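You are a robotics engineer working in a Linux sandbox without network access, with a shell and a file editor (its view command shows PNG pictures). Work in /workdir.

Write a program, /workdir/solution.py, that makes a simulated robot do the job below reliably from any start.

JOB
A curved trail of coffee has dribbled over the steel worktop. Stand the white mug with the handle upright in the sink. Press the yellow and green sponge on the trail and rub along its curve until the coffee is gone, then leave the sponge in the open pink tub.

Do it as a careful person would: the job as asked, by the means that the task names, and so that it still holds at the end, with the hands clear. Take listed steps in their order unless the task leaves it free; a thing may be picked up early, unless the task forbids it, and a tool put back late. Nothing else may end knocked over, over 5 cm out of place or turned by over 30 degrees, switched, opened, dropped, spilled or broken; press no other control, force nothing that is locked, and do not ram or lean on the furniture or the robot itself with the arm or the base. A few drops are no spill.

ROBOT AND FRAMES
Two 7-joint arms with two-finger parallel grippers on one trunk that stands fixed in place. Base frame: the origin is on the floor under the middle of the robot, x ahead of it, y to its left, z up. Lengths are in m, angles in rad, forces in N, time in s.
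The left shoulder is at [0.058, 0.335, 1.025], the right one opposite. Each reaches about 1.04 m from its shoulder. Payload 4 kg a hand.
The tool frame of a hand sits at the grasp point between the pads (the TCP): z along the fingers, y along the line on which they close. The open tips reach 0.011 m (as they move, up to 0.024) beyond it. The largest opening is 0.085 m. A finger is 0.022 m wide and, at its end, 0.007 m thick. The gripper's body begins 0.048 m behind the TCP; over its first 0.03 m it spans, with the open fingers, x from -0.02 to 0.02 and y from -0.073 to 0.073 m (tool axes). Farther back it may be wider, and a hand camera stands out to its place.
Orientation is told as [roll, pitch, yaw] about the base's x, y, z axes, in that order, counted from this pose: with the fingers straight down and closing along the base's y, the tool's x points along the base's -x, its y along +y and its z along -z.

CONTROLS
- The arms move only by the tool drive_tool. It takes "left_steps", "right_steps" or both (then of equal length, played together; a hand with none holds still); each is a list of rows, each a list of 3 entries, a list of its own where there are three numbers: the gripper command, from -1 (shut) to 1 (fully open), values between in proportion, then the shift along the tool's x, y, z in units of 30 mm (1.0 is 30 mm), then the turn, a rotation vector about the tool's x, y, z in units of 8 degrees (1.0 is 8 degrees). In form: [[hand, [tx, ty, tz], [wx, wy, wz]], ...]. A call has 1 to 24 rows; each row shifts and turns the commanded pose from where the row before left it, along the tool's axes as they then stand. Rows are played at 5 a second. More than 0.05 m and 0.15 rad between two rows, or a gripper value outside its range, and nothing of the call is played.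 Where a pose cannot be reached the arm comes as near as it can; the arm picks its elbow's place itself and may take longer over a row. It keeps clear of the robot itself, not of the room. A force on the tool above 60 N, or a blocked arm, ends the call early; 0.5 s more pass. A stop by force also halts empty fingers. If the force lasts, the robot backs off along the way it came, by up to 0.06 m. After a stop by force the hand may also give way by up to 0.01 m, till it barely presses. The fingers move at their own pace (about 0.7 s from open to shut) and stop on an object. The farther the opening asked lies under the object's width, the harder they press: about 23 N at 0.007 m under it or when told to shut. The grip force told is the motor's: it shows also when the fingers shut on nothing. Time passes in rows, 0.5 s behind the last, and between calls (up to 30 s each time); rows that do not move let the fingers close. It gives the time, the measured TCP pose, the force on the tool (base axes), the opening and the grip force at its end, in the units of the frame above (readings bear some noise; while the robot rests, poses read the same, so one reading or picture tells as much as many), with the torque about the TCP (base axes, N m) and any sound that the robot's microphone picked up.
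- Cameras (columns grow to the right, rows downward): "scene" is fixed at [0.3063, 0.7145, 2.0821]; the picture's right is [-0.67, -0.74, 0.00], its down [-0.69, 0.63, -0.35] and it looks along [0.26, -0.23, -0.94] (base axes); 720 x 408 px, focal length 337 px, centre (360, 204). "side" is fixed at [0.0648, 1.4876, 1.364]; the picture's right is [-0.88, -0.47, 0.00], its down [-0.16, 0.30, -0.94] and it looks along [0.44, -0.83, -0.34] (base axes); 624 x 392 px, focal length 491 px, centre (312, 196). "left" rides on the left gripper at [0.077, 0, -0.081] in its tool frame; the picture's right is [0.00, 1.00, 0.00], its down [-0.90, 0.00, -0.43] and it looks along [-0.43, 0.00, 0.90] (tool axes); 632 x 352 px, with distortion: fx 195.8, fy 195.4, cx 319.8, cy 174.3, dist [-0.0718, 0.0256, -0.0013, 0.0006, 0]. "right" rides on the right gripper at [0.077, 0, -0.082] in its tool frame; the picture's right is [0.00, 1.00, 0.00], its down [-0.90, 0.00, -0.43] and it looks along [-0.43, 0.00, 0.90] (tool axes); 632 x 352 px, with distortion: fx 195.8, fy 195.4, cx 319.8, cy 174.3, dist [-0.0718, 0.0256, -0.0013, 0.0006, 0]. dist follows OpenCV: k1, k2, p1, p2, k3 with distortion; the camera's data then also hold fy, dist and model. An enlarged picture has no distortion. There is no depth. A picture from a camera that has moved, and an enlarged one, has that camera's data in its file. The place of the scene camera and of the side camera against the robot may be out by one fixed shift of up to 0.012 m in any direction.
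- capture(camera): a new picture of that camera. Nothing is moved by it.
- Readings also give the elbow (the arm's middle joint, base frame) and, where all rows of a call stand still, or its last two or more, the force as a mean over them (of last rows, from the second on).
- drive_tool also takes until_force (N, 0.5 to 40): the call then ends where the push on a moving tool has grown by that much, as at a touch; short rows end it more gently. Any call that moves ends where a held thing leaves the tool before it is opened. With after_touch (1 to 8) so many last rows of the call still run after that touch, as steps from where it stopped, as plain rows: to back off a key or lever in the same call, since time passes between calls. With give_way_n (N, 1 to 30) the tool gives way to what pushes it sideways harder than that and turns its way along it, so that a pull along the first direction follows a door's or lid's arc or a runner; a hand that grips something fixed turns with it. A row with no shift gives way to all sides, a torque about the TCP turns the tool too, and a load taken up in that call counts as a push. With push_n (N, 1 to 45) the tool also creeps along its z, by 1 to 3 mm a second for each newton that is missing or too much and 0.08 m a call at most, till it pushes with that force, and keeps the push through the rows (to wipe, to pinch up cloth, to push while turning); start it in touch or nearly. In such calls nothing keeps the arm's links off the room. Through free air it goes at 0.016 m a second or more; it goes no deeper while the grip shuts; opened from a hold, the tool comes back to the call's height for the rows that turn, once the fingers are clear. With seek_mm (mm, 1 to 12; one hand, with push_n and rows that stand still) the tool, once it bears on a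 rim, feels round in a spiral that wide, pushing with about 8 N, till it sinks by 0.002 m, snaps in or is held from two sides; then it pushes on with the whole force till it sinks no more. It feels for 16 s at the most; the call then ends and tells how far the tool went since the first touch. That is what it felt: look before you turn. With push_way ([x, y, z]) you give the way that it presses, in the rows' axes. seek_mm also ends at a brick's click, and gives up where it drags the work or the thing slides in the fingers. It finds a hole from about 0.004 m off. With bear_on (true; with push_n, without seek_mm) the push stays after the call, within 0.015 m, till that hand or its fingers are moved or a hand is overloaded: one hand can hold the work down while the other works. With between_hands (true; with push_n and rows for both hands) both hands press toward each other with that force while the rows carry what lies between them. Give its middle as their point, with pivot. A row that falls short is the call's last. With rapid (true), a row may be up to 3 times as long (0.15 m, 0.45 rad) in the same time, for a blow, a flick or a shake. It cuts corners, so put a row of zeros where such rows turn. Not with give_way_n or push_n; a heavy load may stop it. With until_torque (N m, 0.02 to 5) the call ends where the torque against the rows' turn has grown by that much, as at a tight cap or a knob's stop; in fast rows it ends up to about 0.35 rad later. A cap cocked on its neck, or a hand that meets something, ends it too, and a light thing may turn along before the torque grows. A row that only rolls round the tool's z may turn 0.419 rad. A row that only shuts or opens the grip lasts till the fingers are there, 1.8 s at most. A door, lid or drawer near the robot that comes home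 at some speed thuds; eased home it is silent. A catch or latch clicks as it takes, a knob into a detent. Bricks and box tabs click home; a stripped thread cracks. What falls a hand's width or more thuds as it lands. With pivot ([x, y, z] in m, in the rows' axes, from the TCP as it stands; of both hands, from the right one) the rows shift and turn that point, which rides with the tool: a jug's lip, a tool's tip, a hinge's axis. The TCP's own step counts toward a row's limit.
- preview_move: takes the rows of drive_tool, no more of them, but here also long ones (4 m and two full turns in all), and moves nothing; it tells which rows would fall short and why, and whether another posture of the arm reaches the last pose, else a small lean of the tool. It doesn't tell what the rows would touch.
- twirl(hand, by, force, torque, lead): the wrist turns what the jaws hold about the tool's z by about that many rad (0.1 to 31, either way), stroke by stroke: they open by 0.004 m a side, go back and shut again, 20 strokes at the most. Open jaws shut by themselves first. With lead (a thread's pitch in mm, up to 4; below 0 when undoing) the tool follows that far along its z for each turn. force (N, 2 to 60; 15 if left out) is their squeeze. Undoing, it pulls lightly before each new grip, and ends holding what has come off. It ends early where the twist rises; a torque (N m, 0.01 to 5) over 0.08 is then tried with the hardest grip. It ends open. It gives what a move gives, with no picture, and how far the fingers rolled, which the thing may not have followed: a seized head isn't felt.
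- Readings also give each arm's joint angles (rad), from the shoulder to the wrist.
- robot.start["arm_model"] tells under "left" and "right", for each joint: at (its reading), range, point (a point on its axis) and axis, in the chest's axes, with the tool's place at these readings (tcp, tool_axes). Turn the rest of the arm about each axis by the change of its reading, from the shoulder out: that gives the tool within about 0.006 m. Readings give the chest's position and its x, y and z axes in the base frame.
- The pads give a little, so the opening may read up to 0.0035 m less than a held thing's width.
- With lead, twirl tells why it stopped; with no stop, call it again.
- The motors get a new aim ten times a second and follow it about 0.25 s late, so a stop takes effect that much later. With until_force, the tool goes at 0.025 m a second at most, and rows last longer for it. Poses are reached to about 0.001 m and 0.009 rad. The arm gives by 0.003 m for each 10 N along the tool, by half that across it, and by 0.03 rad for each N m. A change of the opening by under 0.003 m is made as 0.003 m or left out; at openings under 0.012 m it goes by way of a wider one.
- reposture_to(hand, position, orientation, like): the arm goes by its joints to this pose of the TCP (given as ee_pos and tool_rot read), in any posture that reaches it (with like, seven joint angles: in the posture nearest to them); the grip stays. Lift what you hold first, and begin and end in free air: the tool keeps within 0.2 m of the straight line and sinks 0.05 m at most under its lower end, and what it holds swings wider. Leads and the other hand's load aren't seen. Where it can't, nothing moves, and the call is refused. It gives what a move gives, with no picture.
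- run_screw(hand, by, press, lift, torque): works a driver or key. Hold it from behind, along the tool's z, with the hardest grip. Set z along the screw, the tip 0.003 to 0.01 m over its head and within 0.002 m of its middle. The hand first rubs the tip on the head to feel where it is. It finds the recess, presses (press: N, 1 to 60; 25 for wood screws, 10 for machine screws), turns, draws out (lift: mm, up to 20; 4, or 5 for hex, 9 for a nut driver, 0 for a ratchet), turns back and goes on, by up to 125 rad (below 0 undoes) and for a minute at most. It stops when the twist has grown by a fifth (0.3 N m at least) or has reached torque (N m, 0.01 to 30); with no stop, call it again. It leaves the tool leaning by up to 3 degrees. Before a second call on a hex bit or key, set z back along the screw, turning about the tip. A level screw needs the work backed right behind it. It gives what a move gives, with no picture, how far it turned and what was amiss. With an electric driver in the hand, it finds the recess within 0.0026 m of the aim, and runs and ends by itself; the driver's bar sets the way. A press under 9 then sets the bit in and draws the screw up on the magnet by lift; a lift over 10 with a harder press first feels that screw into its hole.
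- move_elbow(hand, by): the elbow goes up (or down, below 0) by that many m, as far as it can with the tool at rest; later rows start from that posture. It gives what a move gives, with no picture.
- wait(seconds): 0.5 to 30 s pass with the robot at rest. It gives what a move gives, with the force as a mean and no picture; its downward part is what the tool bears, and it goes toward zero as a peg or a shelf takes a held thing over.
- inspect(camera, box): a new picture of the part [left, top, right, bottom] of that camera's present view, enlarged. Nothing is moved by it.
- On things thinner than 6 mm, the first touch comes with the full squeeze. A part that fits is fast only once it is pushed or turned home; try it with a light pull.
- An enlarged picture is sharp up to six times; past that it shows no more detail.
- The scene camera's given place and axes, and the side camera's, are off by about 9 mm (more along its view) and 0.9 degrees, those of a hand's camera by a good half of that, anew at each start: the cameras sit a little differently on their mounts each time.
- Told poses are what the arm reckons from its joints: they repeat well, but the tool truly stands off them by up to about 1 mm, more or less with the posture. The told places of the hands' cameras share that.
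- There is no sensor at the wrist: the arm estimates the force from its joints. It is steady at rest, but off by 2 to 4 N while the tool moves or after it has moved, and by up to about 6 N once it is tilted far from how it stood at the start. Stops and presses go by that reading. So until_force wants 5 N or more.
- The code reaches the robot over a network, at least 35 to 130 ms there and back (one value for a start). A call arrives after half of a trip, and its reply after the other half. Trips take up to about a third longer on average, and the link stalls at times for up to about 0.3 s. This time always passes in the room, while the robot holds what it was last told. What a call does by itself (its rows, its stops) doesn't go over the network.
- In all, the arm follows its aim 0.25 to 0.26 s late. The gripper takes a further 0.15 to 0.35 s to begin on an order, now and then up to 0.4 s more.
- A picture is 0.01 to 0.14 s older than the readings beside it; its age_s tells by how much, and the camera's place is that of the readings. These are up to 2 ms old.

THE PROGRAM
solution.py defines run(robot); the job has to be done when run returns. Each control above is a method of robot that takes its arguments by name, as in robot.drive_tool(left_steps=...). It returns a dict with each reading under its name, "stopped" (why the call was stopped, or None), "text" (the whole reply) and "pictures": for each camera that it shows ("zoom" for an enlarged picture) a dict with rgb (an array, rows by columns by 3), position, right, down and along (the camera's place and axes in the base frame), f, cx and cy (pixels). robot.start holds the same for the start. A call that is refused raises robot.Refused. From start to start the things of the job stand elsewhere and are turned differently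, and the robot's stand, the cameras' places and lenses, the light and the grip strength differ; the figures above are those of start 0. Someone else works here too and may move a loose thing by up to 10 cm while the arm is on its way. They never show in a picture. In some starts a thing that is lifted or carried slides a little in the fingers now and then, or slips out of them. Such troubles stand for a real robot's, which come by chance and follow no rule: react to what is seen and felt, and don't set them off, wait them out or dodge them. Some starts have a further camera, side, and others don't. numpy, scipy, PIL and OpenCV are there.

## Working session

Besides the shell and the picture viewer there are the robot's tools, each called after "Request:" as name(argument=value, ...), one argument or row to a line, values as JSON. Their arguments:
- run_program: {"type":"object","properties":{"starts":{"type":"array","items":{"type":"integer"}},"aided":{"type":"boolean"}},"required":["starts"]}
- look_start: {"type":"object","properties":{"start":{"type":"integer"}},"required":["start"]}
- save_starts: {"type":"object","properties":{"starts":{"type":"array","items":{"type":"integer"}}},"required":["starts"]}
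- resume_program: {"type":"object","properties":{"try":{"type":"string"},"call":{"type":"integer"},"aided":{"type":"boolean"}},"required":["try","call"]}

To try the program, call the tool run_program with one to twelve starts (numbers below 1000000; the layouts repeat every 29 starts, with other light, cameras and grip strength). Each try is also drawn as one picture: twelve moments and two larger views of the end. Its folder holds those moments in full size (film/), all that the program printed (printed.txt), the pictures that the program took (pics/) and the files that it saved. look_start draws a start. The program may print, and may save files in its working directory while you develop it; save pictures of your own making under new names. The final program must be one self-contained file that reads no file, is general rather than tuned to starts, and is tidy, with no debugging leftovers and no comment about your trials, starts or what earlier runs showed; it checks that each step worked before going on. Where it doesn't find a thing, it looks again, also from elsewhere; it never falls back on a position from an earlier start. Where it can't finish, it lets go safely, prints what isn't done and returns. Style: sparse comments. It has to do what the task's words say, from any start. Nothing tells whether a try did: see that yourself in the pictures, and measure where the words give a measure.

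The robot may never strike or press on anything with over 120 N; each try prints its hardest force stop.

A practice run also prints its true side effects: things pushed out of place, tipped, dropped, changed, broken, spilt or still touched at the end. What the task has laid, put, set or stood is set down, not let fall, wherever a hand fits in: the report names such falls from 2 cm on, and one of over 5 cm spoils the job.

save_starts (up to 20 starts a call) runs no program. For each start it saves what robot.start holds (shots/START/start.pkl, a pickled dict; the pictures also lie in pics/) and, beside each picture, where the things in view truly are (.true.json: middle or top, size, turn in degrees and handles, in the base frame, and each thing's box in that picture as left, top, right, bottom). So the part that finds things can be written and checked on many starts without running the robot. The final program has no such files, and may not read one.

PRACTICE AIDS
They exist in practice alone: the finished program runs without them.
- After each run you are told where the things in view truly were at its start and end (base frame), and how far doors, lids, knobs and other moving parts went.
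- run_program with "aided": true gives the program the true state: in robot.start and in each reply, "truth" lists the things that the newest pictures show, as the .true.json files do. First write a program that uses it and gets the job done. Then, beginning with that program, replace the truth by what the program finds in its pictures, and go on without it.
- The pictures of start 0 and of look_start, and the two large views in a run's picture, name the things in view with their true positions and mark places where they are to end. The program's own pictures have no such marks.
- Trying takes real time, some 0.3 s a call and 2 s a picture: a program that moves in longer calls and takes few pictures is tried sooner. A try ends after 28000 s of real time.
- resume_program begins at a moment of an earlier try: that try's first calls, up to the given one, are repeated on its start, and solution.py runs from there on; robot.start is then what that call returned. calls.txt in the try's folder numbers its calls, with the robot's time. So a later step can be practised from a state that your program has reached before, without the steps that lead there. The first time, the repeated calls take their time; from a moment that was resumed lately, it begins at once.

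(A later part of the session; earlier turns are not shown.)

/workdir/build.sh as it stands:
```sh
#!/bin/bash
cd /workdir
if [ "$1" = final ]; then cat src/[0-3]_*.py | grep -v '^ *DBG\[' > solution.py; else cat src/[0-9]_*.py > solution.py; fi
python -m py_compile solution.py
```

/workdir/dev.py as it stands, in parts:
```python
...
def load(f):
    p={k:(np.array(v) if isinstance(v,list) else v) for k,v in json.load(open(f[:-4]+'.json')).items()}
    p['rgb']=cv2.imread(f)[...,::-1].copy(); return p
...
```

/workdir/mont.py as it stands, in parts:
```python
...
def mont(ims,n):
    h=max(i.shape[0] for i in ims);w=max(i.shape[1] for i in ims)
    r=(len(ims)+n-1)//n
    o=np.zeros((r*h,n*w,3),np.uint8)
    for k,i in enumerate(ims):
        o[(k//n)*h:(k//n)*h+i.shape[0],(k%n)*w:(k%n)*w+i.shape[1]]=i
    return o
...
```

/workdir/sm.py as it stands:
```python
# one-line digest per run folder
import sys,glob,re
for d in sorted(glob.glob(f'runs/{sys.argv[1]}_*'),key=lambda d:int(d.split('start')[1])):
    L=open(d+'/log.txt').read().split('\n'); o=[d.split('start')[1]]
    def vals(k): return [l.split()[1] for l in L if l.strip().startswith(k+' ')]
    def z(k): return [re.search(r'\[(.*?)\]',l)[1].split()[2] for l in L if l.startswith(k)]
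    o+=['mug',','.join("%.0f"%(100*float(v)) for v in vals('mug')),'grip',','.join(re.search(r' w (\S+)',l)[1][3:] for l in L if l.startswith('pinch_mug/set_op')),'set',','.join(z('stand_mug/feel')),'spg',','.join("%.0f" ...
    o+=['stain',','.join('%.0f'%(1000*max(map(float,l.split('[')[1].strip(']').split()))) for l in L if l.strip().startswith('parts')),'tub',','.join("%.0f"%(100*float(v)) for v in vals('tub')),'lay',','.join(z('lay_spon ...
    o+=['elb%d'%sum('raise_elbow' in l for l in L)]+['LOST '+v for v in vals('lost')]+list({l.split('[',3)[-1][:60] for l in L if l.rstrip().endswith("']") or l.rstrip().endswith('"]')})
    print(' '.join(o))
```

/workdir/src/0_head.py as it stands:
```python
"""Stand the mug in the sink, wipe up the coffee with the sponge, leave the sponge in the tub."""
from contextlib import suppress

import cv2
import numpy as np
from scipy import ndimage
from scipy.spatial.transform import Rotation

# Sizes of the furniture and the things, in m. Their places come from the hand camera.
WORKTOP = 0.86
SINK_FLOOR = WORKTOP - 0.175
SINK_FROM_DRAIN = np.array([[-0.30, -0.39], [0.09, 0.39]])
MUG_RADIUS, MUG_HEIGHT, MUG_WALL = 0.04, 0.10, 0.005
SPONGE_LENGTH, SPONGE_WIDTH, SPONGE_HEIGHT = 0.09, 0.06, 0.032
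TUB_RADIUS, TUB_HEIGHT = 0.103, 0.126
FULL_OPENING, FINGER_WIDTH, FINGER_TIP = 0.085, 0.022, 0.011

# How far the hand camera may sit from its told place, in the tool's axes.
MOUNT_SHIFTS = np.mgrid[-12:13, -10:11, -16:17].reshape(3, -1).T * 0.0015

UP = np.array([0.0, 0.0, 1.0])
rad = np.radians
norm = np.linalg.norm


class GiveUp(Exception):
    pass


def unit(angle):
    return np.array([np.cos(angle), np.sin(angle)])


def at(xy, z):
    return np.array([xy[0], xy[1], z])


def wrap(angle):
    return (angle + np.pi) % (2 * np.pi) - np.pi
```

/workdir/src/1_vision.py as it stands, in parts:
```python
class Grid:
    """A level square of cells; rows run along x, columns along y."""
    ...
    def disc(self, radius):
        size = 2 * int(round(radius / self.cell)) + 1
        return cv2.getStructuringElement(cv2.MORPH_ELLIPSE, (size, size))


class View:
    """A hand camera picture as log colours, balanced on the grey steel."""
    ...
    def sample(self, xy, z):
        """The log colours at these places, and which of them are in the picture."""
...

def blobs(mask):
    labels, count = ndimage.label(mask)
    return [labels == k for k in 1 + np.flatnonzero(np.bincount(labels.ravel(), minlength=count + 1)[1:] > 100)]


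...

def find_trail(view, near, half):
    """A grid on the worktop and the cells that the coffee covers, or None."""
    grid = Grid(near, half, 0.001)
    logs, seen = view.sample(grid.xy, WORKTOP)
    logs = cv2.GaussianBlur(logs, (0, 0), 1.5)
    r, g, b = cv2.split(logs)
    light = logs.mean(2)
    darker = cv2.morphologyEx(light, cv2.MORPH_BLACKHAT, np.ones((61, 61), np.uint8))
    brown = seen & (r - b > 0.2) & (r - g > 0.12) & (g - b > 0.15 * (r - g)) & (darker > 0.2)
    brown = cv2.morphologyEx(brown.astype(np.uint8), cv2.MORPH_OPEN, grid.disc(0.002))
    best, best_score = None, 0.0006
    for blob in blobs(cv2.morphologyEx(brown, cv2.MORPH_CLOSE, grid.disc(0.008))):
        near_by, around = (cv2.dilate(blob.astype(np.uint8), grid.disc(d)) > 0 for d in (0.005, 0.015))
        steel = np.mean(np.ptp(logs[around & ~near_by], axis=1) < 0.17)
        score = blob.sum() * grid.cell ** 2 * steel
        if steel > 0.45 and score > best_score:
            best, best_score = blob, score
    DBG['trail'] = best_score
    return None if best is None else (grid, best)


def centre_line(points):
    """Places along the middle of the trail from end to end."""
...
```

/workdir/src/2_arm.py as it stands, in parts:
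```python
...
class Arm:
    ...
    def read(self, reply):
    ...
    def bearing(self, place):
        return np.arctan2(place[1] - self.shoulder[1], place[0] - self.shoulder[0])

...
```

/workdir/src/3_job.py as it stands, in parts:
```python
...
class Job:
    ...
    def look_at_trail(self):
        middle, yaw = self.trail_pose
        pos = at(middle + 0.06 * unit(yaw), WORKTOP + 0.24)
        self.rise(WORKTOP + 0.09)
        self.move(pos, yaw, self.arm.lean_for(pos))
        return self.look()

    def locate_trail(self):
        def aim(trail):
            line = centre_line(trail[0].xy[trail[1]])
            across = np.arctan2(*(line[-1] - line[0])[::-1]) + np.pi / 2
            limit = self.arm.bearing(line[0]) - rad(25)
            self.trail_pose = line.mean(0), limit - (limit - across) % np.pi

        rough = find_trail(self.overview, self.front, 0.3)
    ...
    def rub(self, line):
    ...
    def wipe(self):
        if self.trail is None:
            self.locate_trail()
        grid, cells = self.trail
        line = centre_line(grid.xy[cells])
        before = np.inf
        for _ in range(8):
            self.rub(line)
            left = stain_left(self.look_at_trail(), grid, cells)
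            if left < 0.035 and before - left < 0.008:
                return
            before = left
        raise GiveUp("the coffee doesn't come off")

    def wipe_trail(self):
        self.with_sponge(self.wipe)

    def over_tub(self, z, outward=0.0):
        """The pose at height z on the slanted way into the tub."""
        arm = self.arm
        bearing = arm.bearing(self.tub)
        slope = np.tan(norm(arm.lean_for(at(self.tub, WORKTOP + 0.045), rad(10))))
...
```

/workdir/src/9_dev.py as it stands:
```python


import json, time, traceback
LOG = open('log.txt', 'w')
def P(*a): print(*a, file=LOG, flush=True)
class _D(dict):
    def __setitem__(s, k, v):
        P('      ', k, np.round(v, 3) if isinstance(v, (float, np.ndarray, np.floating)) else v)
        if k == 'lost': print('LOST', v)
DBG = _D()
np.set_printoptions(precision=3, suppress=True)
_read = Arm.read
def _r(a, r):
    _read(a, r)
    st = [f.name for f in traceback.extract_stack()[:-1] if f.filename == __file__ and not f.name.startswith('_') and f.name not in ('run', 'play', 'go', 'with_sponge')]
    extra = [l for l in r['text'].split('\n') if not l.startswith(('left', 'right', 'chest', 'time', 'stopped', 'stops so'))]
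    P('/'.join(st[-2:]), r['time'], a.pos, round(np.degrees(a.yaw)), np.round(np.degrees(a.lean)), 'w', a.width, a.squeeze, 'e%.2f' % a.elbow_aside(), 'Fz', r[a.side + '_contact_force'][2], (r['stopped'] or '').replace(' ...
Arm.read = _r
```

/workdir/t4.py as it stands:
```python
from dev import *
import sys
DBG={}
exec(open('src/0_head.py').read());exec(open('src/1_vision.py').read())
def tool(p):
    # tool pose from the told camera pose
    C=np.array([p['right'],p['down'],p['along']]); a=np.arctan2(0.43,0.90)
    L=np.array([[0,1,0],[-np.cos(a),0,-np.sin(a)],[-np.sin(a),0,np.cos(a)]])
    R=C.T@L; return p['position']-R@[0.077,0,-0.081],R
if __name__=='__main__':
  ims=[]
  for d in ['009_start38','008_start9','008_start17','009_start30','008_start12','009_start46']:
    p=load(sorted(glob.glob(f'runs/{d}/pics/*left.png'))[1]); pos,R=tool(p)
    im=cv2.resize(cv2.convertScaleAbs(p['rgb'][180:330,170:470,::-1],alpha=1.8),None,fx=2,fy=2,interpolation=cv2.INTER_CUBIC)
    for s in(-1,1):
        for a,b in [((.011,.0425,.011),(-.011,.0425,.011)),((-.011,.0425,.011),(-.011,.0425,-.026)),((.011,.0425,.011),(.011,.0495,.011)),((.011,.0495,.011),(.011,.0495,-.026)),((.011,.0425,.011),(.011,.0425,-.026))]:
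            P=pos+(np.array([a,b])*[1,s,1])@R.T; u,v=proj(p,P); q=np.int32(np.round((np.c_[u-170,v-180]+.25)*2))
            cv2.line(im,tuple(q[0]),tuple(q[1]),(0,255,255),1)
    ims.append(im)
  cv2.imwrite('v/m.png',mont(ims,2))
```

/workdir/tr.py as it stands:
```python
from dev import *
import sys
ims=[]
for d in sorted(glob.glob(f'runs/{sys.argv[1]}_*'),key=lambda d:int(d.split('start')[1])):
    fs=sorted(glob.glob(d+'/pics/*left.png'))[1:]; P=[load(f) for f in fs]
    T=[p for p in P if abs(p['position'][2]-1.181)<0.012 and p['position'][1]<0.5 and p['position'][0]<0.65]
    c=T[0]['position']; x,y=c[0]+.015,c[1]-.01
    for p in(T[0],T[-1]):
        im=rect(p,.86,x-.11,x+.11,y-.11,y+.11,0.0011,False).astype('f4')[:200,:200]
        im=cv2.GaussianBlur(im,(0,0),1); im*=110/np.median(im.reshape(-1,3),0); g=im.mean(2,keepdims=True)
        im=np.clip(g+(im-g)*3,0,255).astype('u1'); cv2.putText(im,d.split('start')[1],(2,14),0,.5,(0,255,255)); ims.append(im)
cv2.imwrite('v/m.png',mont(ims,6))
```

View /workdir/v/a.png

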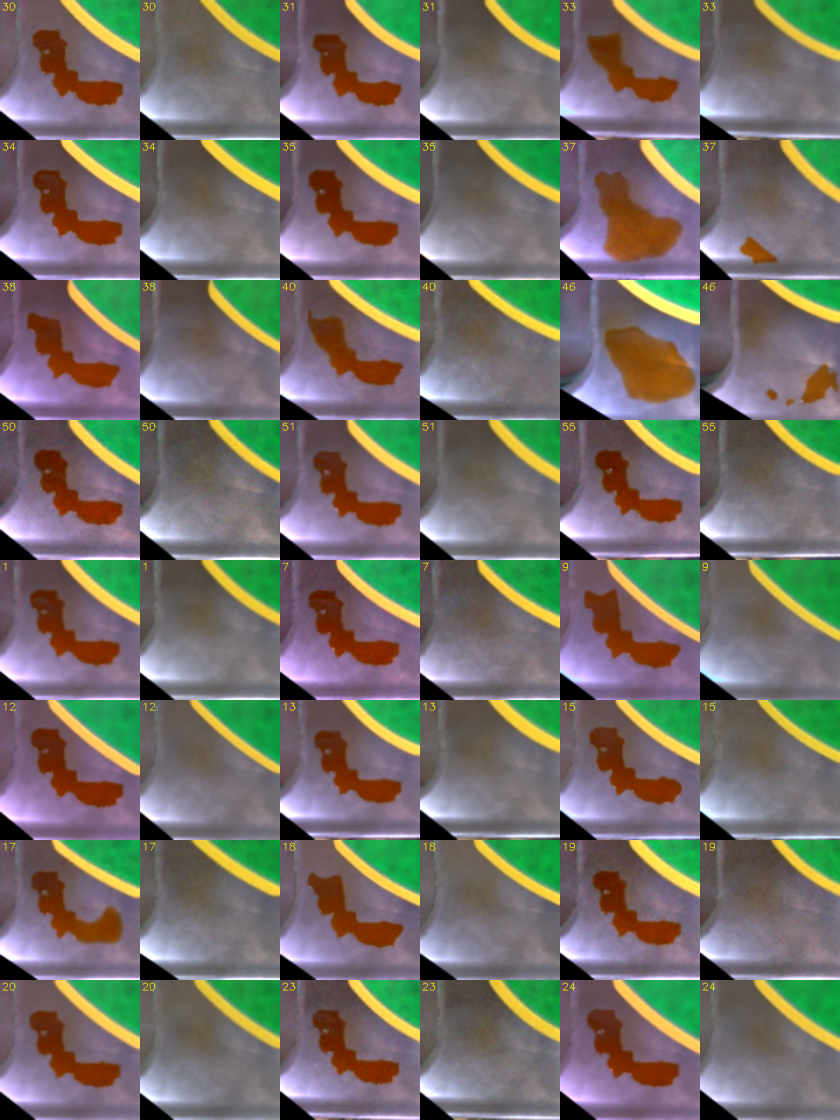

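View /workdir/v/m.png

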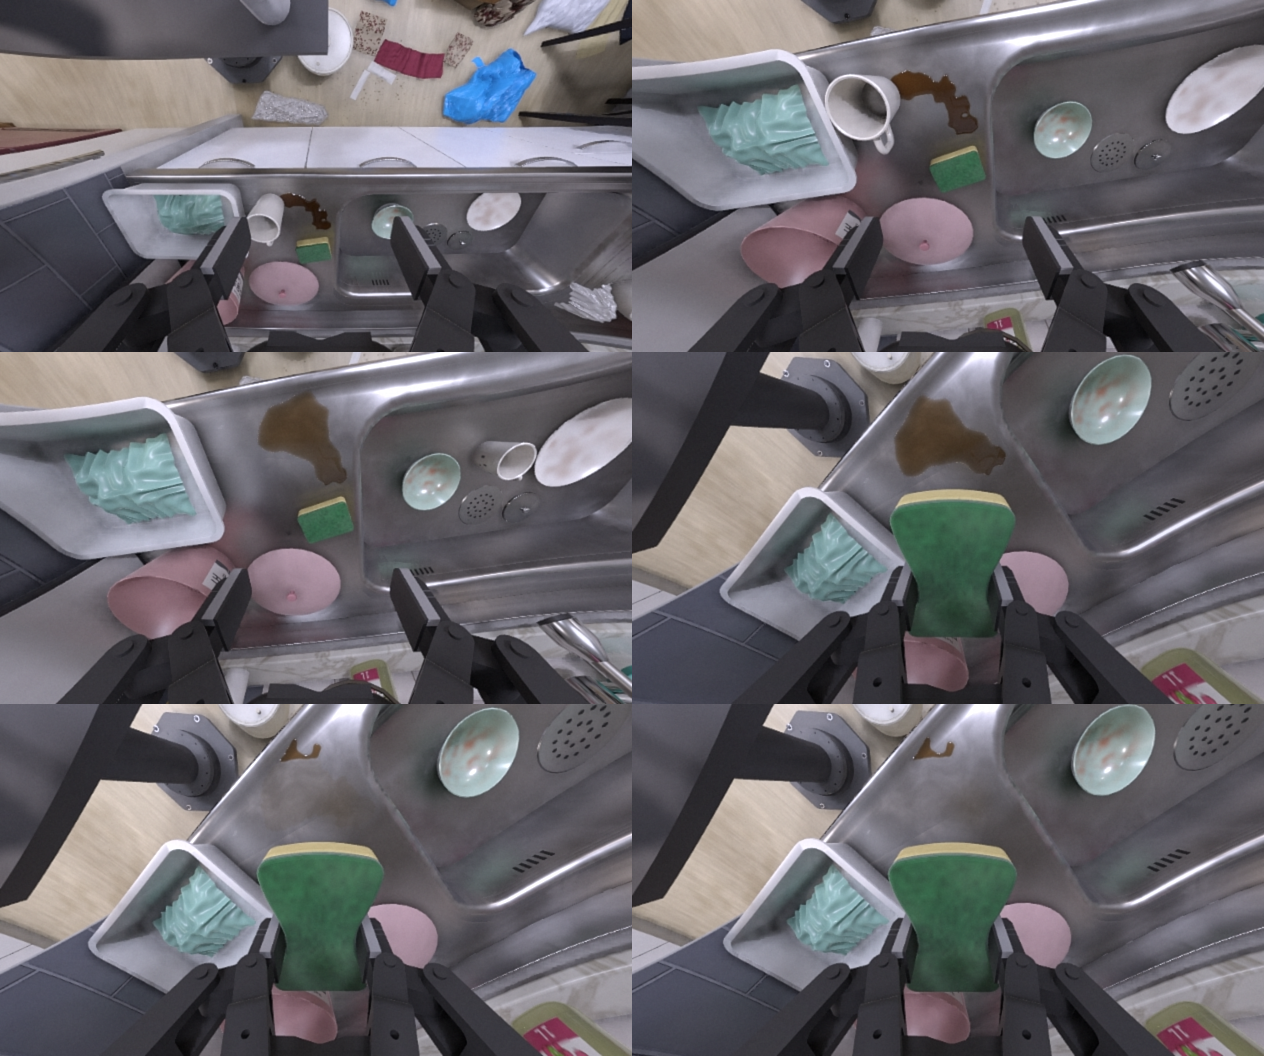

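```bash
cd /workdir && python - <<'E'
p='src/1_vision.py'; s=open(p).read()
s=s.replace('''def blobs(mask):
    labels, count = ndimage.label(mask)
    return [labels == k for k in 1 + np.flatnonzero(np.bincount(labels.ravel(), minlength=count + 1)[1:] > 100)]
''','''def blobs(mask, least=100):
    labels, _ = ndimage.label(mask)
    return [labels == k for k in 1 + np.flatnonzero(np.bincount(labels.ravel())[1:] > least)]
''')
s=s[:s.index("def find_trail")]+'''def coffee_patches(view, grid):
    """Masks of the dark brown patches that have steel round them."""
    logs, seen = view.sample(grid.xy, WORKTOP)
    logs = cv2.GaussianBlur(logs, (0, 0), 1.5)
    r, g, b = cv2.split(logs)
    darker = cv2.morphologyEx(logs.mean(2), cv2.MORPH_BLACKHAT, np.ones((121, 121), np.uint8))
    brown = seen & (r - b > 0.2) & (r - g > 0.1) & (g - b > 0.15 * (r - g)) & (darker > 0.15)
    brown = cv2.morphologyEx(brown.astype(np.uint8), cv2.MORPH_OPEN, grid.disc(0.001))
    patches = []
    for blob in blobs(cv2.morphologyEx(brown, cv2.MORPH_CLOSE, grid.disc(0.008)), least=15):
        near_by, around = (cv2.dilate(blob.astype(np.uint8), grid.disc(d)) > 0 for d in (0.005, 0.015))
        if np.mean(np.ptp(logs[around & ~near_by], axis=1) < 0.17) > 0.55:
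            patches.append(blob)
    return patches


def find_trail(view, near, half):
    """A grid on the worktop and the cells of the largest patch of coffee, or None."""
    grid = Grid(near, half, 0.001)
    patches = [p for p in coffee_patches(view, grid) if p.sum() * grid.cell ** 2 > 0.0008]
    DBG['trail'] = [int(p.sum()) for p in patches]
    return (grid, max(patches, key=np.sum)) if patches else None


def coffee_near(view, grid, trail):
    close = ndimage.distance_transform_edt(~trail) * grid.cell < 0.03
    return np.any([np.zeros_like(trail)] + [p for p in coffee_patches(view, grid) if close[p].all()], axis=0)


def main_axes(points):
    return np.linalg.eigh(np.cov(points.T))[1][:, ::-1]


def lanes(points, overlap):
    """Paths for the sponge's middle: along the trail's curve, and beside it where the coffee has spread wide."""
    middle, axes = points.mean(0), main_axes(points)
    along, across = ((points - middle) @ axes).T
    curve = np.polyfit(along, across, 3)
    beside = across - np.polyval(curve, along)
    reach = SPONGE_LENGTH / 2 - overlap
    paths = []
    for shift, stretch in ((0, along), (beside.max() - reach, along[beside > reach]),
                           (beside.min() + reach, along[beside < -reach])):
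        if len(stretch):
            half = max(np.ptp(stretch) / 2 - SPONGE_WIDTH / 2 + overlap + 0.008, 0.02)
            steps = (stretch.min() + stretch.max()) / 2 + np.linspace(-half, half, 8)
            paths.append(middle + np.c_[steps, np.polyval(curve, steps.clip(along.min(), along.max())) + shift] @ axes.T)
    return paths


def stain_left(view, grid, trail):
    """How much browner the trail is than the steel beside it, in its worst quarter."""
    r, _, b = cv2.split(view.sample(grid.xy, WORKTOP)[0])
    depth = (ndimage.distance_transform_edt(trail) - ndimage.distance_transform_edt(~trail)) * grid.cell
    inside, outside = ((abs(depth - d) < 0.0025).astype(np.float32) for d in (0.005, -0.005))
    means = [cv2.GaussianBlur((r - b) * band, (0, 0), 5) / (cv2.GaussianBlur(band, (0, 0), 5) + 1e-6)
             for band in (inside, outside)]
    outline = (abs(depth) < 0.0011) & (cv2.dilate(inside, grid.disc(0.008)) > 0)
    step = (means[0] - means[1])[outline]
    order = np.argsort(grid.xy[outline] @ main_axes(grid.xy[trail])[:, 0])
    DBG['parts'] = np.round([part.mean() for part in np.array_split(step[order], 4)], 3)
    return max(part.mean() for part in np.array_split(step[order], 4))


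'''
open(p,'w').write(s)
p='src/3_job.py'; s=open(p).read()
s=s.replace('''            line = centre_line(trail[0].xy[trail[1]])
            across = np.arctan2(*(line[-1] - line[0])[::-1]) + np.pi / 2
            limit = self.arm.bearing(line[0]) - rad(25)
            self.trail_pose = line.mean(0), limit - (limit - across) % np.pi
''','''            points = trail[0].xy[trail[1]]
            across = np.arctan2(*main_axes(points)[::-1, 1])
            limit = self.arm.bearing(points.mean(0)) - rad(15)
            self.trail_pose = points.mean(0), limit - (limit - across) % np.pi
''')
a=s.index("        grid, cells = self.trail\n"); b=s.index("    def wipe_trail")
s=s[:a]+'''        grid, cells = self.trail
        overlap, before = 0.015, np.inf
        for _ in range(10):
            for line in lanes(grid.xy[cells], overlap):
                self.rub(line)
            view = self.look_at_trail()
            film, wet = stain_left(view, grid, cells), coffee_near(view, grid, cells)
            DBG['wet'] = int(wet.sum())
            if wet.any():
                cells |= wet
                overlap, before = min(overlap + 0.007, 0.036), np.inf
            elif film < 0.035 and before - film < 0.008:
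                return
            else:
                before = film
        raise GiveUp("the coffee doesn't come off")

'''+s[b:]
open(p,'w').write(s)
E
./build.sh; cat > t7.py <<'E'
from t4 import *
ims=[]
for d in sorted(glob.glob('runs/00[789]_*')+glob.glob('runs/010_*')):
    fs=sorted(glob.glob(d+'/pics/*left.png'))[1:]; P=[load(f) for f in fs]
    T=[p for p in P if abs(p['position'][2]-1.181)<0.012 and p['position'][1]<0.5 and p['position'][0]<0.65]
    if not T: continue
    O=[p for p in P if p['position'][2]>1.2 and .4<p['position'][1]<.46][-1]
    r=find_trail(View(O),np.array([.638,.335]),.3); o=[d[5:],DBG['trail']]
    pts=r[0].xy[r[1]]; g,c=find_trail(View(T[0]),pts.mean(0),.16); o+=[DBG['trail'],'yaw%.0f'%(np.degrees(np.arctan2(*main_axes(pts)[::-1,1]))%180-180)]
    L=lanes(g.xy[c],.015); o+=['lanes',len(L),'wet',int((coffee_near(View(T[0]),g,c)&~c).sum())]+[int(coffee_near(View(p),g,c).sum()) for p in T[1:]]
    o+=['all',[len(coffee_patches(View(p),g)) for p in T]]
    if len(L)>1 or any(o[7:-2]) or max(o[-1][1:])>0 or len(o[1])>1 or len(ims)==0:
        print(*o)
        im=np.clip(np.exp(View(T[0]).sample(g.xy,.86)[0])*1.4,0,255).astype('u1')[...,::-1].copy()
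        cv2.drawContours(im,cv2.findContours(c.astype('u1'),0,1)[0],-1,(255,0,0))
        for l in L: cv2.polylines(im,[np.int32((l-g.origin)/g.cell)[:,::-1].copy()],False,(0,255,255))
        ims.append(im[::-1,::-1])
cv2.imwrite('v/m.png',mont(ims[:8],4))
E
python t7.py
```

```text
007_start1 [6435] [6675] yaw-41 lanes 2 wet 0 0 0 0 0 all [1, 0, 0, 0, 0]
007_start10 [6845, 889] [7085] yaw-41 lanes 2 wet 0 0 0 0 0 all [1, 0, 0, 0, 0]
007_start14 [6366] [6545] yaw-41 lanes 2 wet 0 0 0 0 0 all [1, 0, 0, 0, 0]
007_start16 [6450] [6308] yaw-37 lanes 2 wet 0 0 0 0 all [1, 0, 0, 0]
007_start17 [6333] [6447] yaw-40 lanes 2 wet 0 0 0 0 all [1, 0, 0, 0]
007_start25 [6739] [6860] yaw-41 lanes 2 wet 0 0 0 0 all [1, 0, 0, 0]
007_start3 [6379] [6524] yaw-41 lanes 2 wet 0 0 0 0 0 all [1, 0, 0, 0, 0]
008_start1 [6417] [6707] yaw-41 lanes 2 wet 0 0 0 0 0 all [1, 0, 0, 0, 0]
008_start12 [7077] [7252] yaw-42 lanes 2 wet 0 0 0 0 all [1, 0, 0, 0]
008_start13 [6242] [6253] yaw-41 lanes 2 wet 0 0 0 0 0 all [1, 0, 0, 0, 0]
008_start15 [6852] [6982] yaw-41 lanes 2 wet 0 0 0 0 0 all [1, 0, 0, 0, 0]
008_start17 [6833] [6914] yaw-35 lanes 3 wet 0 0 0 0 0 all [1, 0, 0, 0, 0]
008_start18 [6648] [6650] yaw-39 lanes 2 wet 0 0 0 0 all [1, 0, 0, 0]
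008_start19 [6443] [6532] yaw-41 lanes 2 wet 0 0 0 0 all [1, 0, 0, 0]
008_start20 [6638] [6790] yaw-41 lanes 2 wet 0 0 0 0 0 all [1, 0, 0, 0, 0]
008_start23 [6212] [6393] yaw-42 lanes 2 wet 0 0 0 0 0 all [1, 0, 0, 0, 0]
008_start24 [6875] [7033] yaw-41 lanes 2 wet 0 0 0 0 0 all [1, 0, 0, 0, 0]
008_start7 [6665] [6834] yaw-40 lanes 2 wet 0 0 0 0 all [1, 0, 0, 0]
008_start9 [6996] [7061] yaw-41 lanes 2 wet 0 0 0 0 all [1, 0, 0, 0]
009_start30 [6642] [6773] yaw-41 lanes 2 wet 0 0 0 0 all [1, 0, 0, 0]
009_start31 [6332] [6295] yaw-41 lanes 2 wet 0 0 0 0 all [1, 0, 0, 0]
009_start33 [5819] [5901] yaw-38 lanes 2 wet 0 0 0 0 all [1, 0, 0, 0]
009_start34 [6675] [6759] yaw-41 lanes 2 wet 0 0 0 0 0 all [1, 0, 0, 0, 0]
009_start35 [6630] [6747] yaw-41 lanes 2 wet 0 0 0 0 all [1, 0, 0, 0]
009_start37 [9515] [10010] yaw-51 lanes 3 wet 0 1258 1232 1210 all [1, 1, 1, 1]
009_start38 [6610] [6481] yaw-41 lanes 2 wet 0 0 0 0 all [1, 0, 0, 0]
009_start40 [6465] [6461] yaw-38 lanes 2 wet 0 0 0 0 all [1, 0, 0, 0]
009_start46 [10617] [10849] yaw-39 lanes 3 wet 0 2529 2359 2079 all [1, 3, 3, 3]
009_start50 [6540] [6685] yaw-42 lanes 2 wet 0 0 0 0 0 all [1, 0, 0, 0, 0]
009_start51 [6245] [6440] yaw-42 lanes 2 wet 0 0 0 0 all [1, 0, 0, 0]
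009_start55 [6169] [6272] yaw-41 lanes 2 wet 0 0 0 0 0 all [1, 0, 0, 0, 0]
010_start38 [6653] [6646] yaw-41 lanes 2 wet 0 0 0 0 all [1, 0, 0, 0]
010_start58 [5760] [5816] yaw-36 lanes 2 wet 0 0 0 0 all [1, 0, 0, 0]
010_start59 [6474] [6635] yaw-40 lanes 2 wet 0 0 0 0 all [1, 0, 0, 0]
010_start60 [6338] [6331] yaw-41 lanes 2 wet 0 0 0 0 0 all [1, 0, 0, 0, 0]
010_start61 [6496] [6656] yaw-42 lanes 2 wet 0 0 0 0 0 all [1, 0, 0, 0, 0]
010_start62 [5961] [6024] yaw-37 lanes 2 wet 0 0 0 0 all [1, 0, 0, 0]
010_start63 [6407] [6597] yaw-42 lanes 2 wet 0 0 0 0 0 all [1, 0, 0, 0, 0]
010_start64 [6365] [6627] yaw-41 lanes 2 wet 0 0 0 0 all [1, 0, 0, 0]
010_start65 [6479] [6592] yaw-41 lanes 2 wet 0 0 0 0 0 all [1, 0, 0, 0, 0]
010_start66 [10158] [10729] yaw-51 lanes 3 wet 0 584 593 524 all [1, 1, 1, 2]
010_start67 [6805] [6935] yaw-40 lanes 2 wet 0 0 0 0 all [1, 0, 0, 0]
010_start68 [6556] [6735] yaw-41 lanes 2 wet 0 0 0 0 all [1, 0, 0, 0]
```

View /workdir/v/m.png

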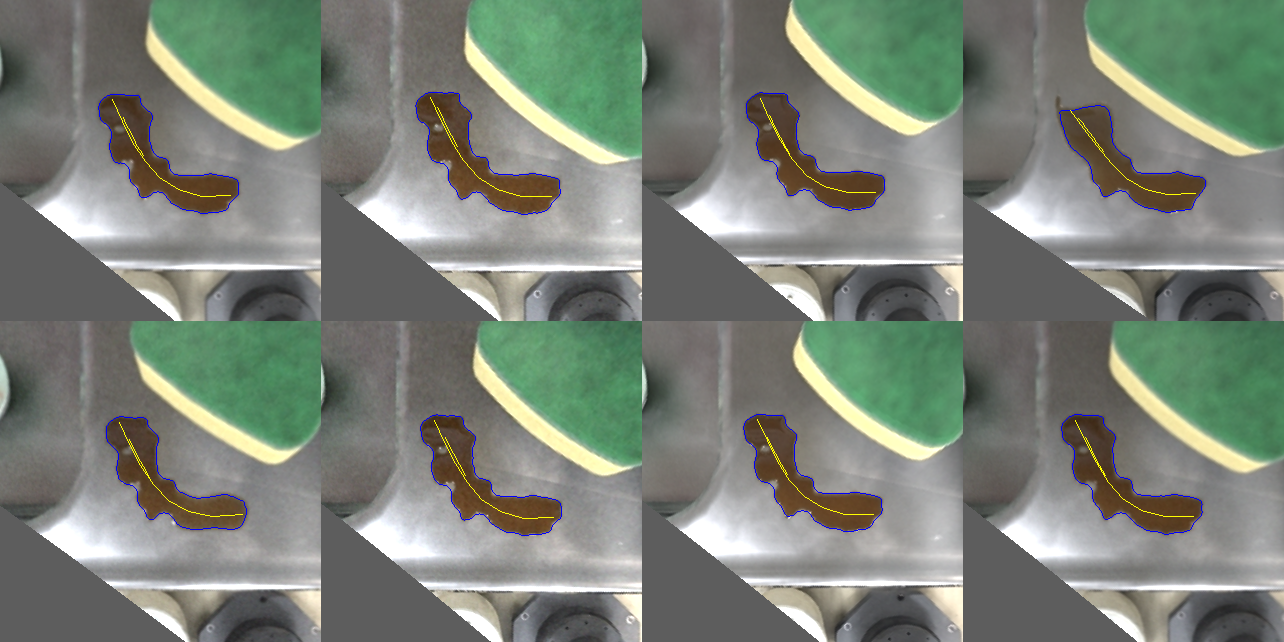

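```bash
cd /workdir && python - <<'E'
p='src/1_vision.py'; s=open(p).read()
s=s.replace("if close[p].all()]","if close[p].any()]").replace("* grid.cell < 0.03\n","* grid.cell < 0.04\n")
a=s.index("    paths = []\n"); b=s.index("def stain_left")
s=s[:a]+'''    stretches = [(0, along)]
    for sign in (1, -1):
        excess = (sign * beside).max() - reach
        if excess > 0.007:
            stretches.append((sign * excess, along[sign * beside > reach]))
    paths = []
    for shift, stretch in stretches:
        half = max(np.ptp(stretch) / 2 - SPONGE_WIDTH / 2 + overlap + 0.008, 0.02)
        steps = (stretch.min() + stretch.max()) / 2 + np.linspace(-half, half, 8)
        offsets = np.polyval(curve, steps.clip(along.min(), along.max())) + shift
        paths.append(middle + np.c_[steps, offsets] @ axes.T)
    return paths


'''+s[b:]
open(p,'w').write(s)
p='src/9_dev.py'; s=open(p).read()
s+='''_withdraw = Job.withdraw
def _w(j):
    if not j.held and j.trail_pose: j.look_at_trail()
    _withdraw(j)
Job.withdraw = _w
'''
open(p,'w').write(s)
E
sed -i "s/,'tub',/,'wet',','.join(vals('wet')),'rubs%d'%len(z('rub\/feel')),'tub',/" sm.py; ./build.sh
```

```text
(no output)
```

Request:
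run_program(
  starts=[37,46,66,75,95,104,73],
)

```text
start 37: the program ran to its end; ended at 139 s after 75 calls; force stops 0; side effects: none; picture: runs/011_start37/film.png
truly, at the start (base frame, m): mug middle [0.545, 0.313, 0.91], turned 4.0 degrees; sink top [0.715, 0.9, 0.685], turned -90.0 degrees; sponge middle [0.679, 0.422, 0.876]; washing tub middle [0.78, 0.105, 0.923], turned -90.0 degrees; food waste bag middle [0.556, 0.088, 0.891], its own corners [[0.481, 0.183, 0.864], [0.486, -0.005, 0.864], [0.63, 0.01, 0.864], [0.631, 0.167, 0.864]], 63% lying open; draining tray middle [0.55, 0.097, 0.897], turned -90.0 degrees; chopping board middle [0.825, -0.041, 1.09], turned 180.0 degrees
truly, at the end (base frame, m): mug middle [0.66, 0.889, 0.735], turned 42.0 degrees; sink top [0.715, 0.9, 0.685], turned -90.0 degrees; sponge middle [0.782, 0.104, 0.88]; washing tub middle [0.78, 0.105, 0.923], turned -90.0 degrees; draining tray middle [0.55, 0.097, 0.897], turned -90.0 degrees; food waste bag middle [0.556, 0.088, 0.891], its own corners [[0.481, 0.183, 0.864], [0.486, -0.005, 0.864], [0.63, 0.01, 0.864], [0.631, 0.167, 0.864]], 63% lying open; sieve middle [0.827, 0.425, 1.182], turned -90.0 degrees
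truly, parts that move: tap spout turns from -35 (shut) to 25 (open) degrees: 0 at the start, 0 to 0 on the way, 0 at the end; left sink door turns from 0 (shut) to 95 (open) degrees: 0 at the start, 0 to 0 on the way, 0 at the end; right sink door turns from 0 (shut) to 95 (open) degrees: 0 at the start, 0 to 0 on the way, 0 at the end; corner cupboard door turns from 0 (shut) to 95 (open) degrees: 0 at the start, 0 to 0 on the way, 0 at the end

start 46: the program ran to its end; ended at 135 s after 75 calls; force stops 0; side effects: none; picture: runs/011_start46/film.png
truly, at the start (base frame, m): mug middle [0.572, 0.266, 0.91], turned -2.0 degrees; sink top [0.765, 0.85, 0.685], turned -90.0 degrees; sponge middle [0.78, 0.38, 0.876]; washing tub middle [0.83, 0.055, 0.923], turned -90.0 degrees; food waste bag middle [0.606, 0.038, 0.891], its own corners [[0.531, 0.133, 0.864], [0.536, -0.055, 0.864], [0.68, -0.04, 0.864], [0.681, 0.117, 0.864]], 63% lying open; draining tray middle [0.6, 0.047, 0.897], turned -90.0 degrees
truly, at the end (base frame, m): mug middle [0.726, 0.854, 0.735], turned 46.0 degrees; sink top [0.765, 0.85, 0.685], turned -90.0 degrees; sponge middle [0.84, 0.054, 0.88]; washing tub middle [0.83, 0.055, 0.923], turned -90.0 degrees; food waste bag middle [0.606, 0.038, 0.891], its own corners [[0.531, 0.133, 0.864], [0.536, -0.055, 0.864], [0.68, -0.04, 0.864], [0.681, 0.117, 0.864]], 63% lying open; draining tray middle [0.6, 0.047, 0.897], turned -90.0 degrees; sieve middle [0.877, 0.375, 1.182], turned -90.0 degrees
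truly, parts that move: tap spout turns from -35 (shut) to 25 (open) degrees: 0 at the start, 0 to 0 on the way, 0 at the end; left sink door turns from 0 (shut) to 95 (open) degrees: 0 at the start, 0 to 0 on the way, 0 at the end; right sink door turns from 0 (shut) to 95 (open) degrees: 0 at the start, 0 to 0 on the way, 0 at the end; dish soap pump slides from 0 (shut) to 13 (open) mm: -0 at the start, -0 to -0 on the way, -0 at the end; corner cupboard door turns from 0 (shut) to 95 (open) degrees: 0 at the start, 0 to 0 on the way, 0 at the end

start 66: the program ran to its end; ended at 149 s after 83 calls; force stops 0; side effects: none; picture: runs/011_start66/film.png
truly, at the start (base frame, m): mug middle [0.545, 0.313, 0.91], turned 4.0 degrees; sink top [0.715, 0.9, 0.685], turned -90.0 degrees; sponge middle [0.679, 0.422, 0.876]; washing tub middle [0.78, 0.105, 0.923], turned -90.0 degrees; food waste bag middle [0.556, 0.088, 0.891], its own corners [[0.481, 0.183, 0.864], [0.486, -0.005, 0.864], [0.63, 0.01, 0.864], [0.631, 0.167, 0.864]], 63% lying open; draining tray middle [0.55, 0.097, 0.897], turned -90.0 degrees
truly, at the end (base frame, m): mug middle [0.668, 0.885, 0.735], turned 52.0 degrees; sink top [0.715, 0.9, 0.685], turned -90.0 degrees; sponge middle [0.778, 0.104, 0.88]; washing tub middle [0.78, 0.105, 0.923], turned -90.0 degrees; draining tray middle [0.55, 0.097, 0.897], turned -90.0 degrees; food waste bag middle [0.556, 0.088, 0.891], its own corners [[0.481, 0.183, 0.864], [0.486, -0.005, 0.864], [0.63, 0.01, 0.864], [0.631, 0.167, 0.864]], 63% lying open; sieve middle [0.827, 0.425, 1.182], turned -90.0 degrees
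truly, parts that move: tap spout turns from -35 (shut) to 25 (open) degrees: 0 at the start, 0 to 0 on the way, 0 at the end; left sink door turns from 0 (shut) to 95 (open) degrees: 0 at the start, 0 to 0 on the way, 0 at the end; right sink door turns from 0 (shut) to 95 (open) degrees: 0 at the start, 0 to 0 on the way, 0 at the end; corner cupboard door turns from 0 (shut) to 95 (open) degrees: 0 at the start, 0 to 0 on the way, 0 at the end

start 75: the program ran to its end; ended at 219 s after 110 calls; force stops 0; side effects: none; picture: runs/011_start75/film.png
truly, at the start (base frame, m): mug middle [0.572, 0.266, 0.91], turned -2.0 degrees; sink top [0.765, 0.85, 0.685], turned -90.0 degrees; sponge middle [0.78, 0.38, 0.876]; washing tub middle [0.83, 0.055, 0.923], turned -90.0 degrees; food waste bag middle [0.606, 0.038, 0.891], its own corners [[0.531, 0.133, 0.864], [0.536, -0.055, 0.864], [0.68, -0.04, 0.864], [0.681, 0.117, 0.864]], 63% lying open; draining tray middle [0.6, 0.047, 0.897], turned -90.0 degrees
truly, at the end (base frame, m): mug middle [0.716, 0.818, 0.735], turned 25.0 degrees; sink top [0.765, 0.85, 0.685], turned -90.0 degrees; sponge middle [0.843, 0.054, 0.88]; washing tub middle [0.83, 0.055, 0.923], turned -90.0 degrees; draining tray middle [0.6, 0.047, 0.897], turned -90.0 degrees; food waste bag middle [0.606, 0.038, 0.891], its own corners [[0.531, 0.133, 0.864], [0.536, -0.055, 0.864], [0.68, -0.04, 0.864], [0.681, 0.117, 0.864]], 63% lying open; sieve middle [0.877, 0.375, 1.182], turned -90.0 degrees
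truly, parts that move: tap spout turns from -35 (shut) to 25 (open) degrees: 0 at the start, 0 to 0 on the way, 0 at the end; left sink door turns from 0 (shut) to 95 (open) degrees: 0 at the start, 0 to 0 on the way, 0 at the end; right sink door turns from 0 (shut) to 95 (open) degrees: 0 at the start, 0 to 0 on the way, 0 at the end; dish soap pump slides from 0 (shut) to 13 (open) mm: -0 at the start, -0 to -0 on the way, -0 at the end; corner cupboard door turns from 0 (shut) to 95 (open) degrees: 0 at the start, 0 to 0 on the way, 0 at the end

start 95: the program ran to its end; ended at 155 s after 83 calls; force stops 0; side effects: none; picture: runs/011_start95/film.png
truly, at the start (base frame, m): mug middle [0.545, 0.313, 0.91], turned 4.0 degrees; sink top [0.715, 0.9, 0.685], turned -90.0 degrees; sponge middle [0.679, 0.422, 0.876]; washing tub middle [0.78, 0.105, 0.923], turned -90.0 degrees; food waste bag middle [0.556, 0.088, 0.891], its own corners [[0.481, 0.183, 0.864], [0.486, -0.005, 0.864], [0.63, 0.01, 0.864], [0.631, 0.167, 0.864]], 63% lying open; draining tray middle [0.55, 0.097, 0.897], turned -90.0 degrees; chopping board middle [0.825, -0.041, 1.09], turned 180.0 degrees
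truly, at the end (base frame, m): mug middle [0.669, 0.895, 0.735], turned 51.0 degrees; sink top [0.715, 0.9, 0.685], turned -90.0 degrees; sponge middle [0.779, 0.102, 0.88]; washing tub middle [0.78, 0.105, 0.923], turned -90.0 degrees; draining tray middle [0.55, 0.097, 0.897], turned -90.0 degrees; food waste bag middle [0.556, 0.088, 0.891], its own corners [[0.481, 0.183, 0.864], [0.486, -0.005, 0.864], [0.63, 0.01, 0.864], [0.631, 0.167, 0.864]], 63% lying open; sieve middle [0.827, 0.425, 1.182], turned -90.0 degrees
truly, parts that move: tap spout turns from -35 (shut) to 25 (open) degrees: 0 at the start, 0 to 0 on the way, 0 at the end; left sink door turns from 0 (shut) to 95 (open) degrees: 0 at the start, 0 to 0 on the way, 0 at the end; right sink door turns from 0 (shut) to 95 (open) degrees: 0 at the start, 0 to 0 on the way, 0 at the end; corner cupboard door turns from 0 (shut) to 95 (open) degrees: 0 at the start, 0 to 0 on the way, 0 at the end

start 104: the program ran to its end; ended at 157 s after 83 calls; force stops 0; side effects: none; picture: runs/011_start104/film.png
truly, at the start (base frame, m): mug middle [0.572, 0.266, 0.91], turned -2.0 degrees; sink top [0.765, 0.85, 0.685], turned -90.0 degrees; sponge middle [0.78, 0.38, 0.876]; washing tub middle [0.83, 0.055, 0.923], turned -90.0 degrees; food waste bag middle [0.606, 0.038, 0.891], its own corners [[0.531, 0.133, 0.864], [0.536, -0.055, 0.864], [0.68, -0.04, 0.864], [0.681, 0.117, 0.864]], 63% lying open; draining tray middle [0.6, 0.047, 0.897], turned -90.0 degrees
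truly, at the end (base frame, m): mug middle [0.738, 0.866, 0.735], turned 50.0 degrees; sink top [0.765, 0.85, 0.685], turned -90.0 degrees; sponge middle [0.843, 0.051, 0.88]; washing tub middle [0.831, 0.055, 0.923], turned -90.0 degrees; food waste bag middle [0.606, 0.038, 0.891], its own corners [[0.531, 0.133, 0.864], [0.536, -0.055, 0.864], [0.68, -0.04, 0.864], [0.681, 0.117, 0.864]], 63% lying open; draining tray middle [0.6, 0.047, 0.897], turned -90.0 degrees; sieve middle [0.877, 0.375, 1.182], turned -90.0 degrees
truly, parts that move: tap spout turns from -35 (shut) to 25 (open) degrees: 0 at the start, 0 to 0 on the way, 0 at the end; left sink door turns from 0 (shut) to 95 (open) degrees: 0 at the start, 0 to 0 on the way, 0 at the end; right sink door turns from 0 (shut) to 95 (open) degrees: 0 at the start, 0 to 0 on the way, 0 at the end; dish soap pump slides from 0 (shut) to 13 (open) mm: -0 at the start, -0 to -0 on the way, -0 at the end; corner cupboard door turns from 0 (shut) to 95 (open) degrees: 0 at the start, 0 to 0 on the way, 0 at the end

start 73: the program ran to its end; ended at 157 s after 83 calls; force stops 0; side effects: none; picture: runs/011_start73/film.png
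truly, at the start (base frame, m): mug middle [0.599, 0.261, 0.91], turned 6.0 degrees; sink top [0.765, 0.85, 0.685], turned -90.0 degrees; sponge middle [0.78, 0.38, 0.876]; washing tub middle [0.83, 0.055, 0.923], turned -90.0 degrees; food waste bag middle [0.606, 0.038, 0.891], its own corners [[0.531, 0.133, 0.864], [0.536, -0.055, 0.864], [0.68, -0.04, 0.864], [0.681, 0.117, 0.864]], 63% lying open; draining tray middle [0.6, 0.047, 0.897], turned -90.0 degrees; chopping board middle [0.875, -0.091, 1.09], turned 180.0 degrees
truly, at the end (base frame, m): mug middle [0.716, 0.845, 0.735], turned 37.0 degrees; sink top [0.765, 0.85, 0.685], turned -90.0 degrees; sponge middle [0.844, 0.05, 0.88]; washing tub middle [0.83, 0.055, 0.923], turned -90.0 degrees; food waste bag middle [0.606, 0.038, 0.891], its own corners [[0.531, 0.133, 0.864], [0.536, -0.055, 0.864], [0.68, -0.04, 0.864], [0.681, 0.117, 0.864]], 63% lying open; draining tray middle [0.6, 0.047, 0.897], turned -90.0 degrees; sieve middle [0.877, 0.375, 1.182], turned -90.0 degrees
truly, parts that move: tap spout turns from -35 (shut) to 25 (open) degrees: 0 at the start, 0 to 0 on the way, 0 at the end; left sink door turns from 0 (shut) to 95 (open) degrees: 0 at the start, 0 to 0 on the way, 0 at the end; right sink door turns from 0 (shut) to 95 (open) degrees: 0 at the start, 0 to 0 on the way, 0 at the end; dish soap pump slides from 0 (shut) to 13 (open) mm: -0 at the start, -0 to -0 on the way, -0 at the end; corner cupboard door turns from 0 (shut) to 95 (open) degrees: 0 at the start, 0 to 0 on the way, 0 at the end
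```

```bash
cd /workdir && python sm.py 011; python tr.py 011
```

```text
37 mug 95,91,68,100 grip 077 set 0.774 spg 7,6,6,2,5 stain 43,12,6 wet 0,0,0 rubs3 tub 65,76,72 lay 0.899 elb0
46 mug 95,95,78,100 grip 08 set 0.778 spg 7,6,6,3,4 stain 51,14,7 wet 0,0,0 rubs3 tub 59,77,76 lay 0.898 elb0
66 mug 96,94,72,99 grip 081 set 0.776 spg 9,6,5,3,5 stain 53,26,13,9 wet 0,0,0,0 rubs4 tub 67,76,75 lay 0.895 elb0
73 mug 91,90,74,100 grip 079 set 0.774 spg 12,5,4,3,4 stain 49,20,10,4 wet 0,0,0,0 rubs4 tub 61,76,76 lay 0.896 elb0
75 mug 96,92,89,93,80,100 grip 076 set 0.774 spg 13,6,4,3,4 stain 19,4,3 wet 0,0,0 rubs9 tub 62,78,77 lay 0.901 elb0
95 mug 97,93,76,100 grip 079 set 0.777 spg 7,6,5,2,4 stain 44,17,6,4 wet 0,0,0,0 rubs4 tub 65,74,73 lay 0.899 elb0
104 mug 95,93,80,98 grip 092 set 0.785 spg 7,6,5,3,4 stain 52,18,9,10 wet 0,0,0,0 rubs4 tub 58,78,74 lay 0.896 elb0
```

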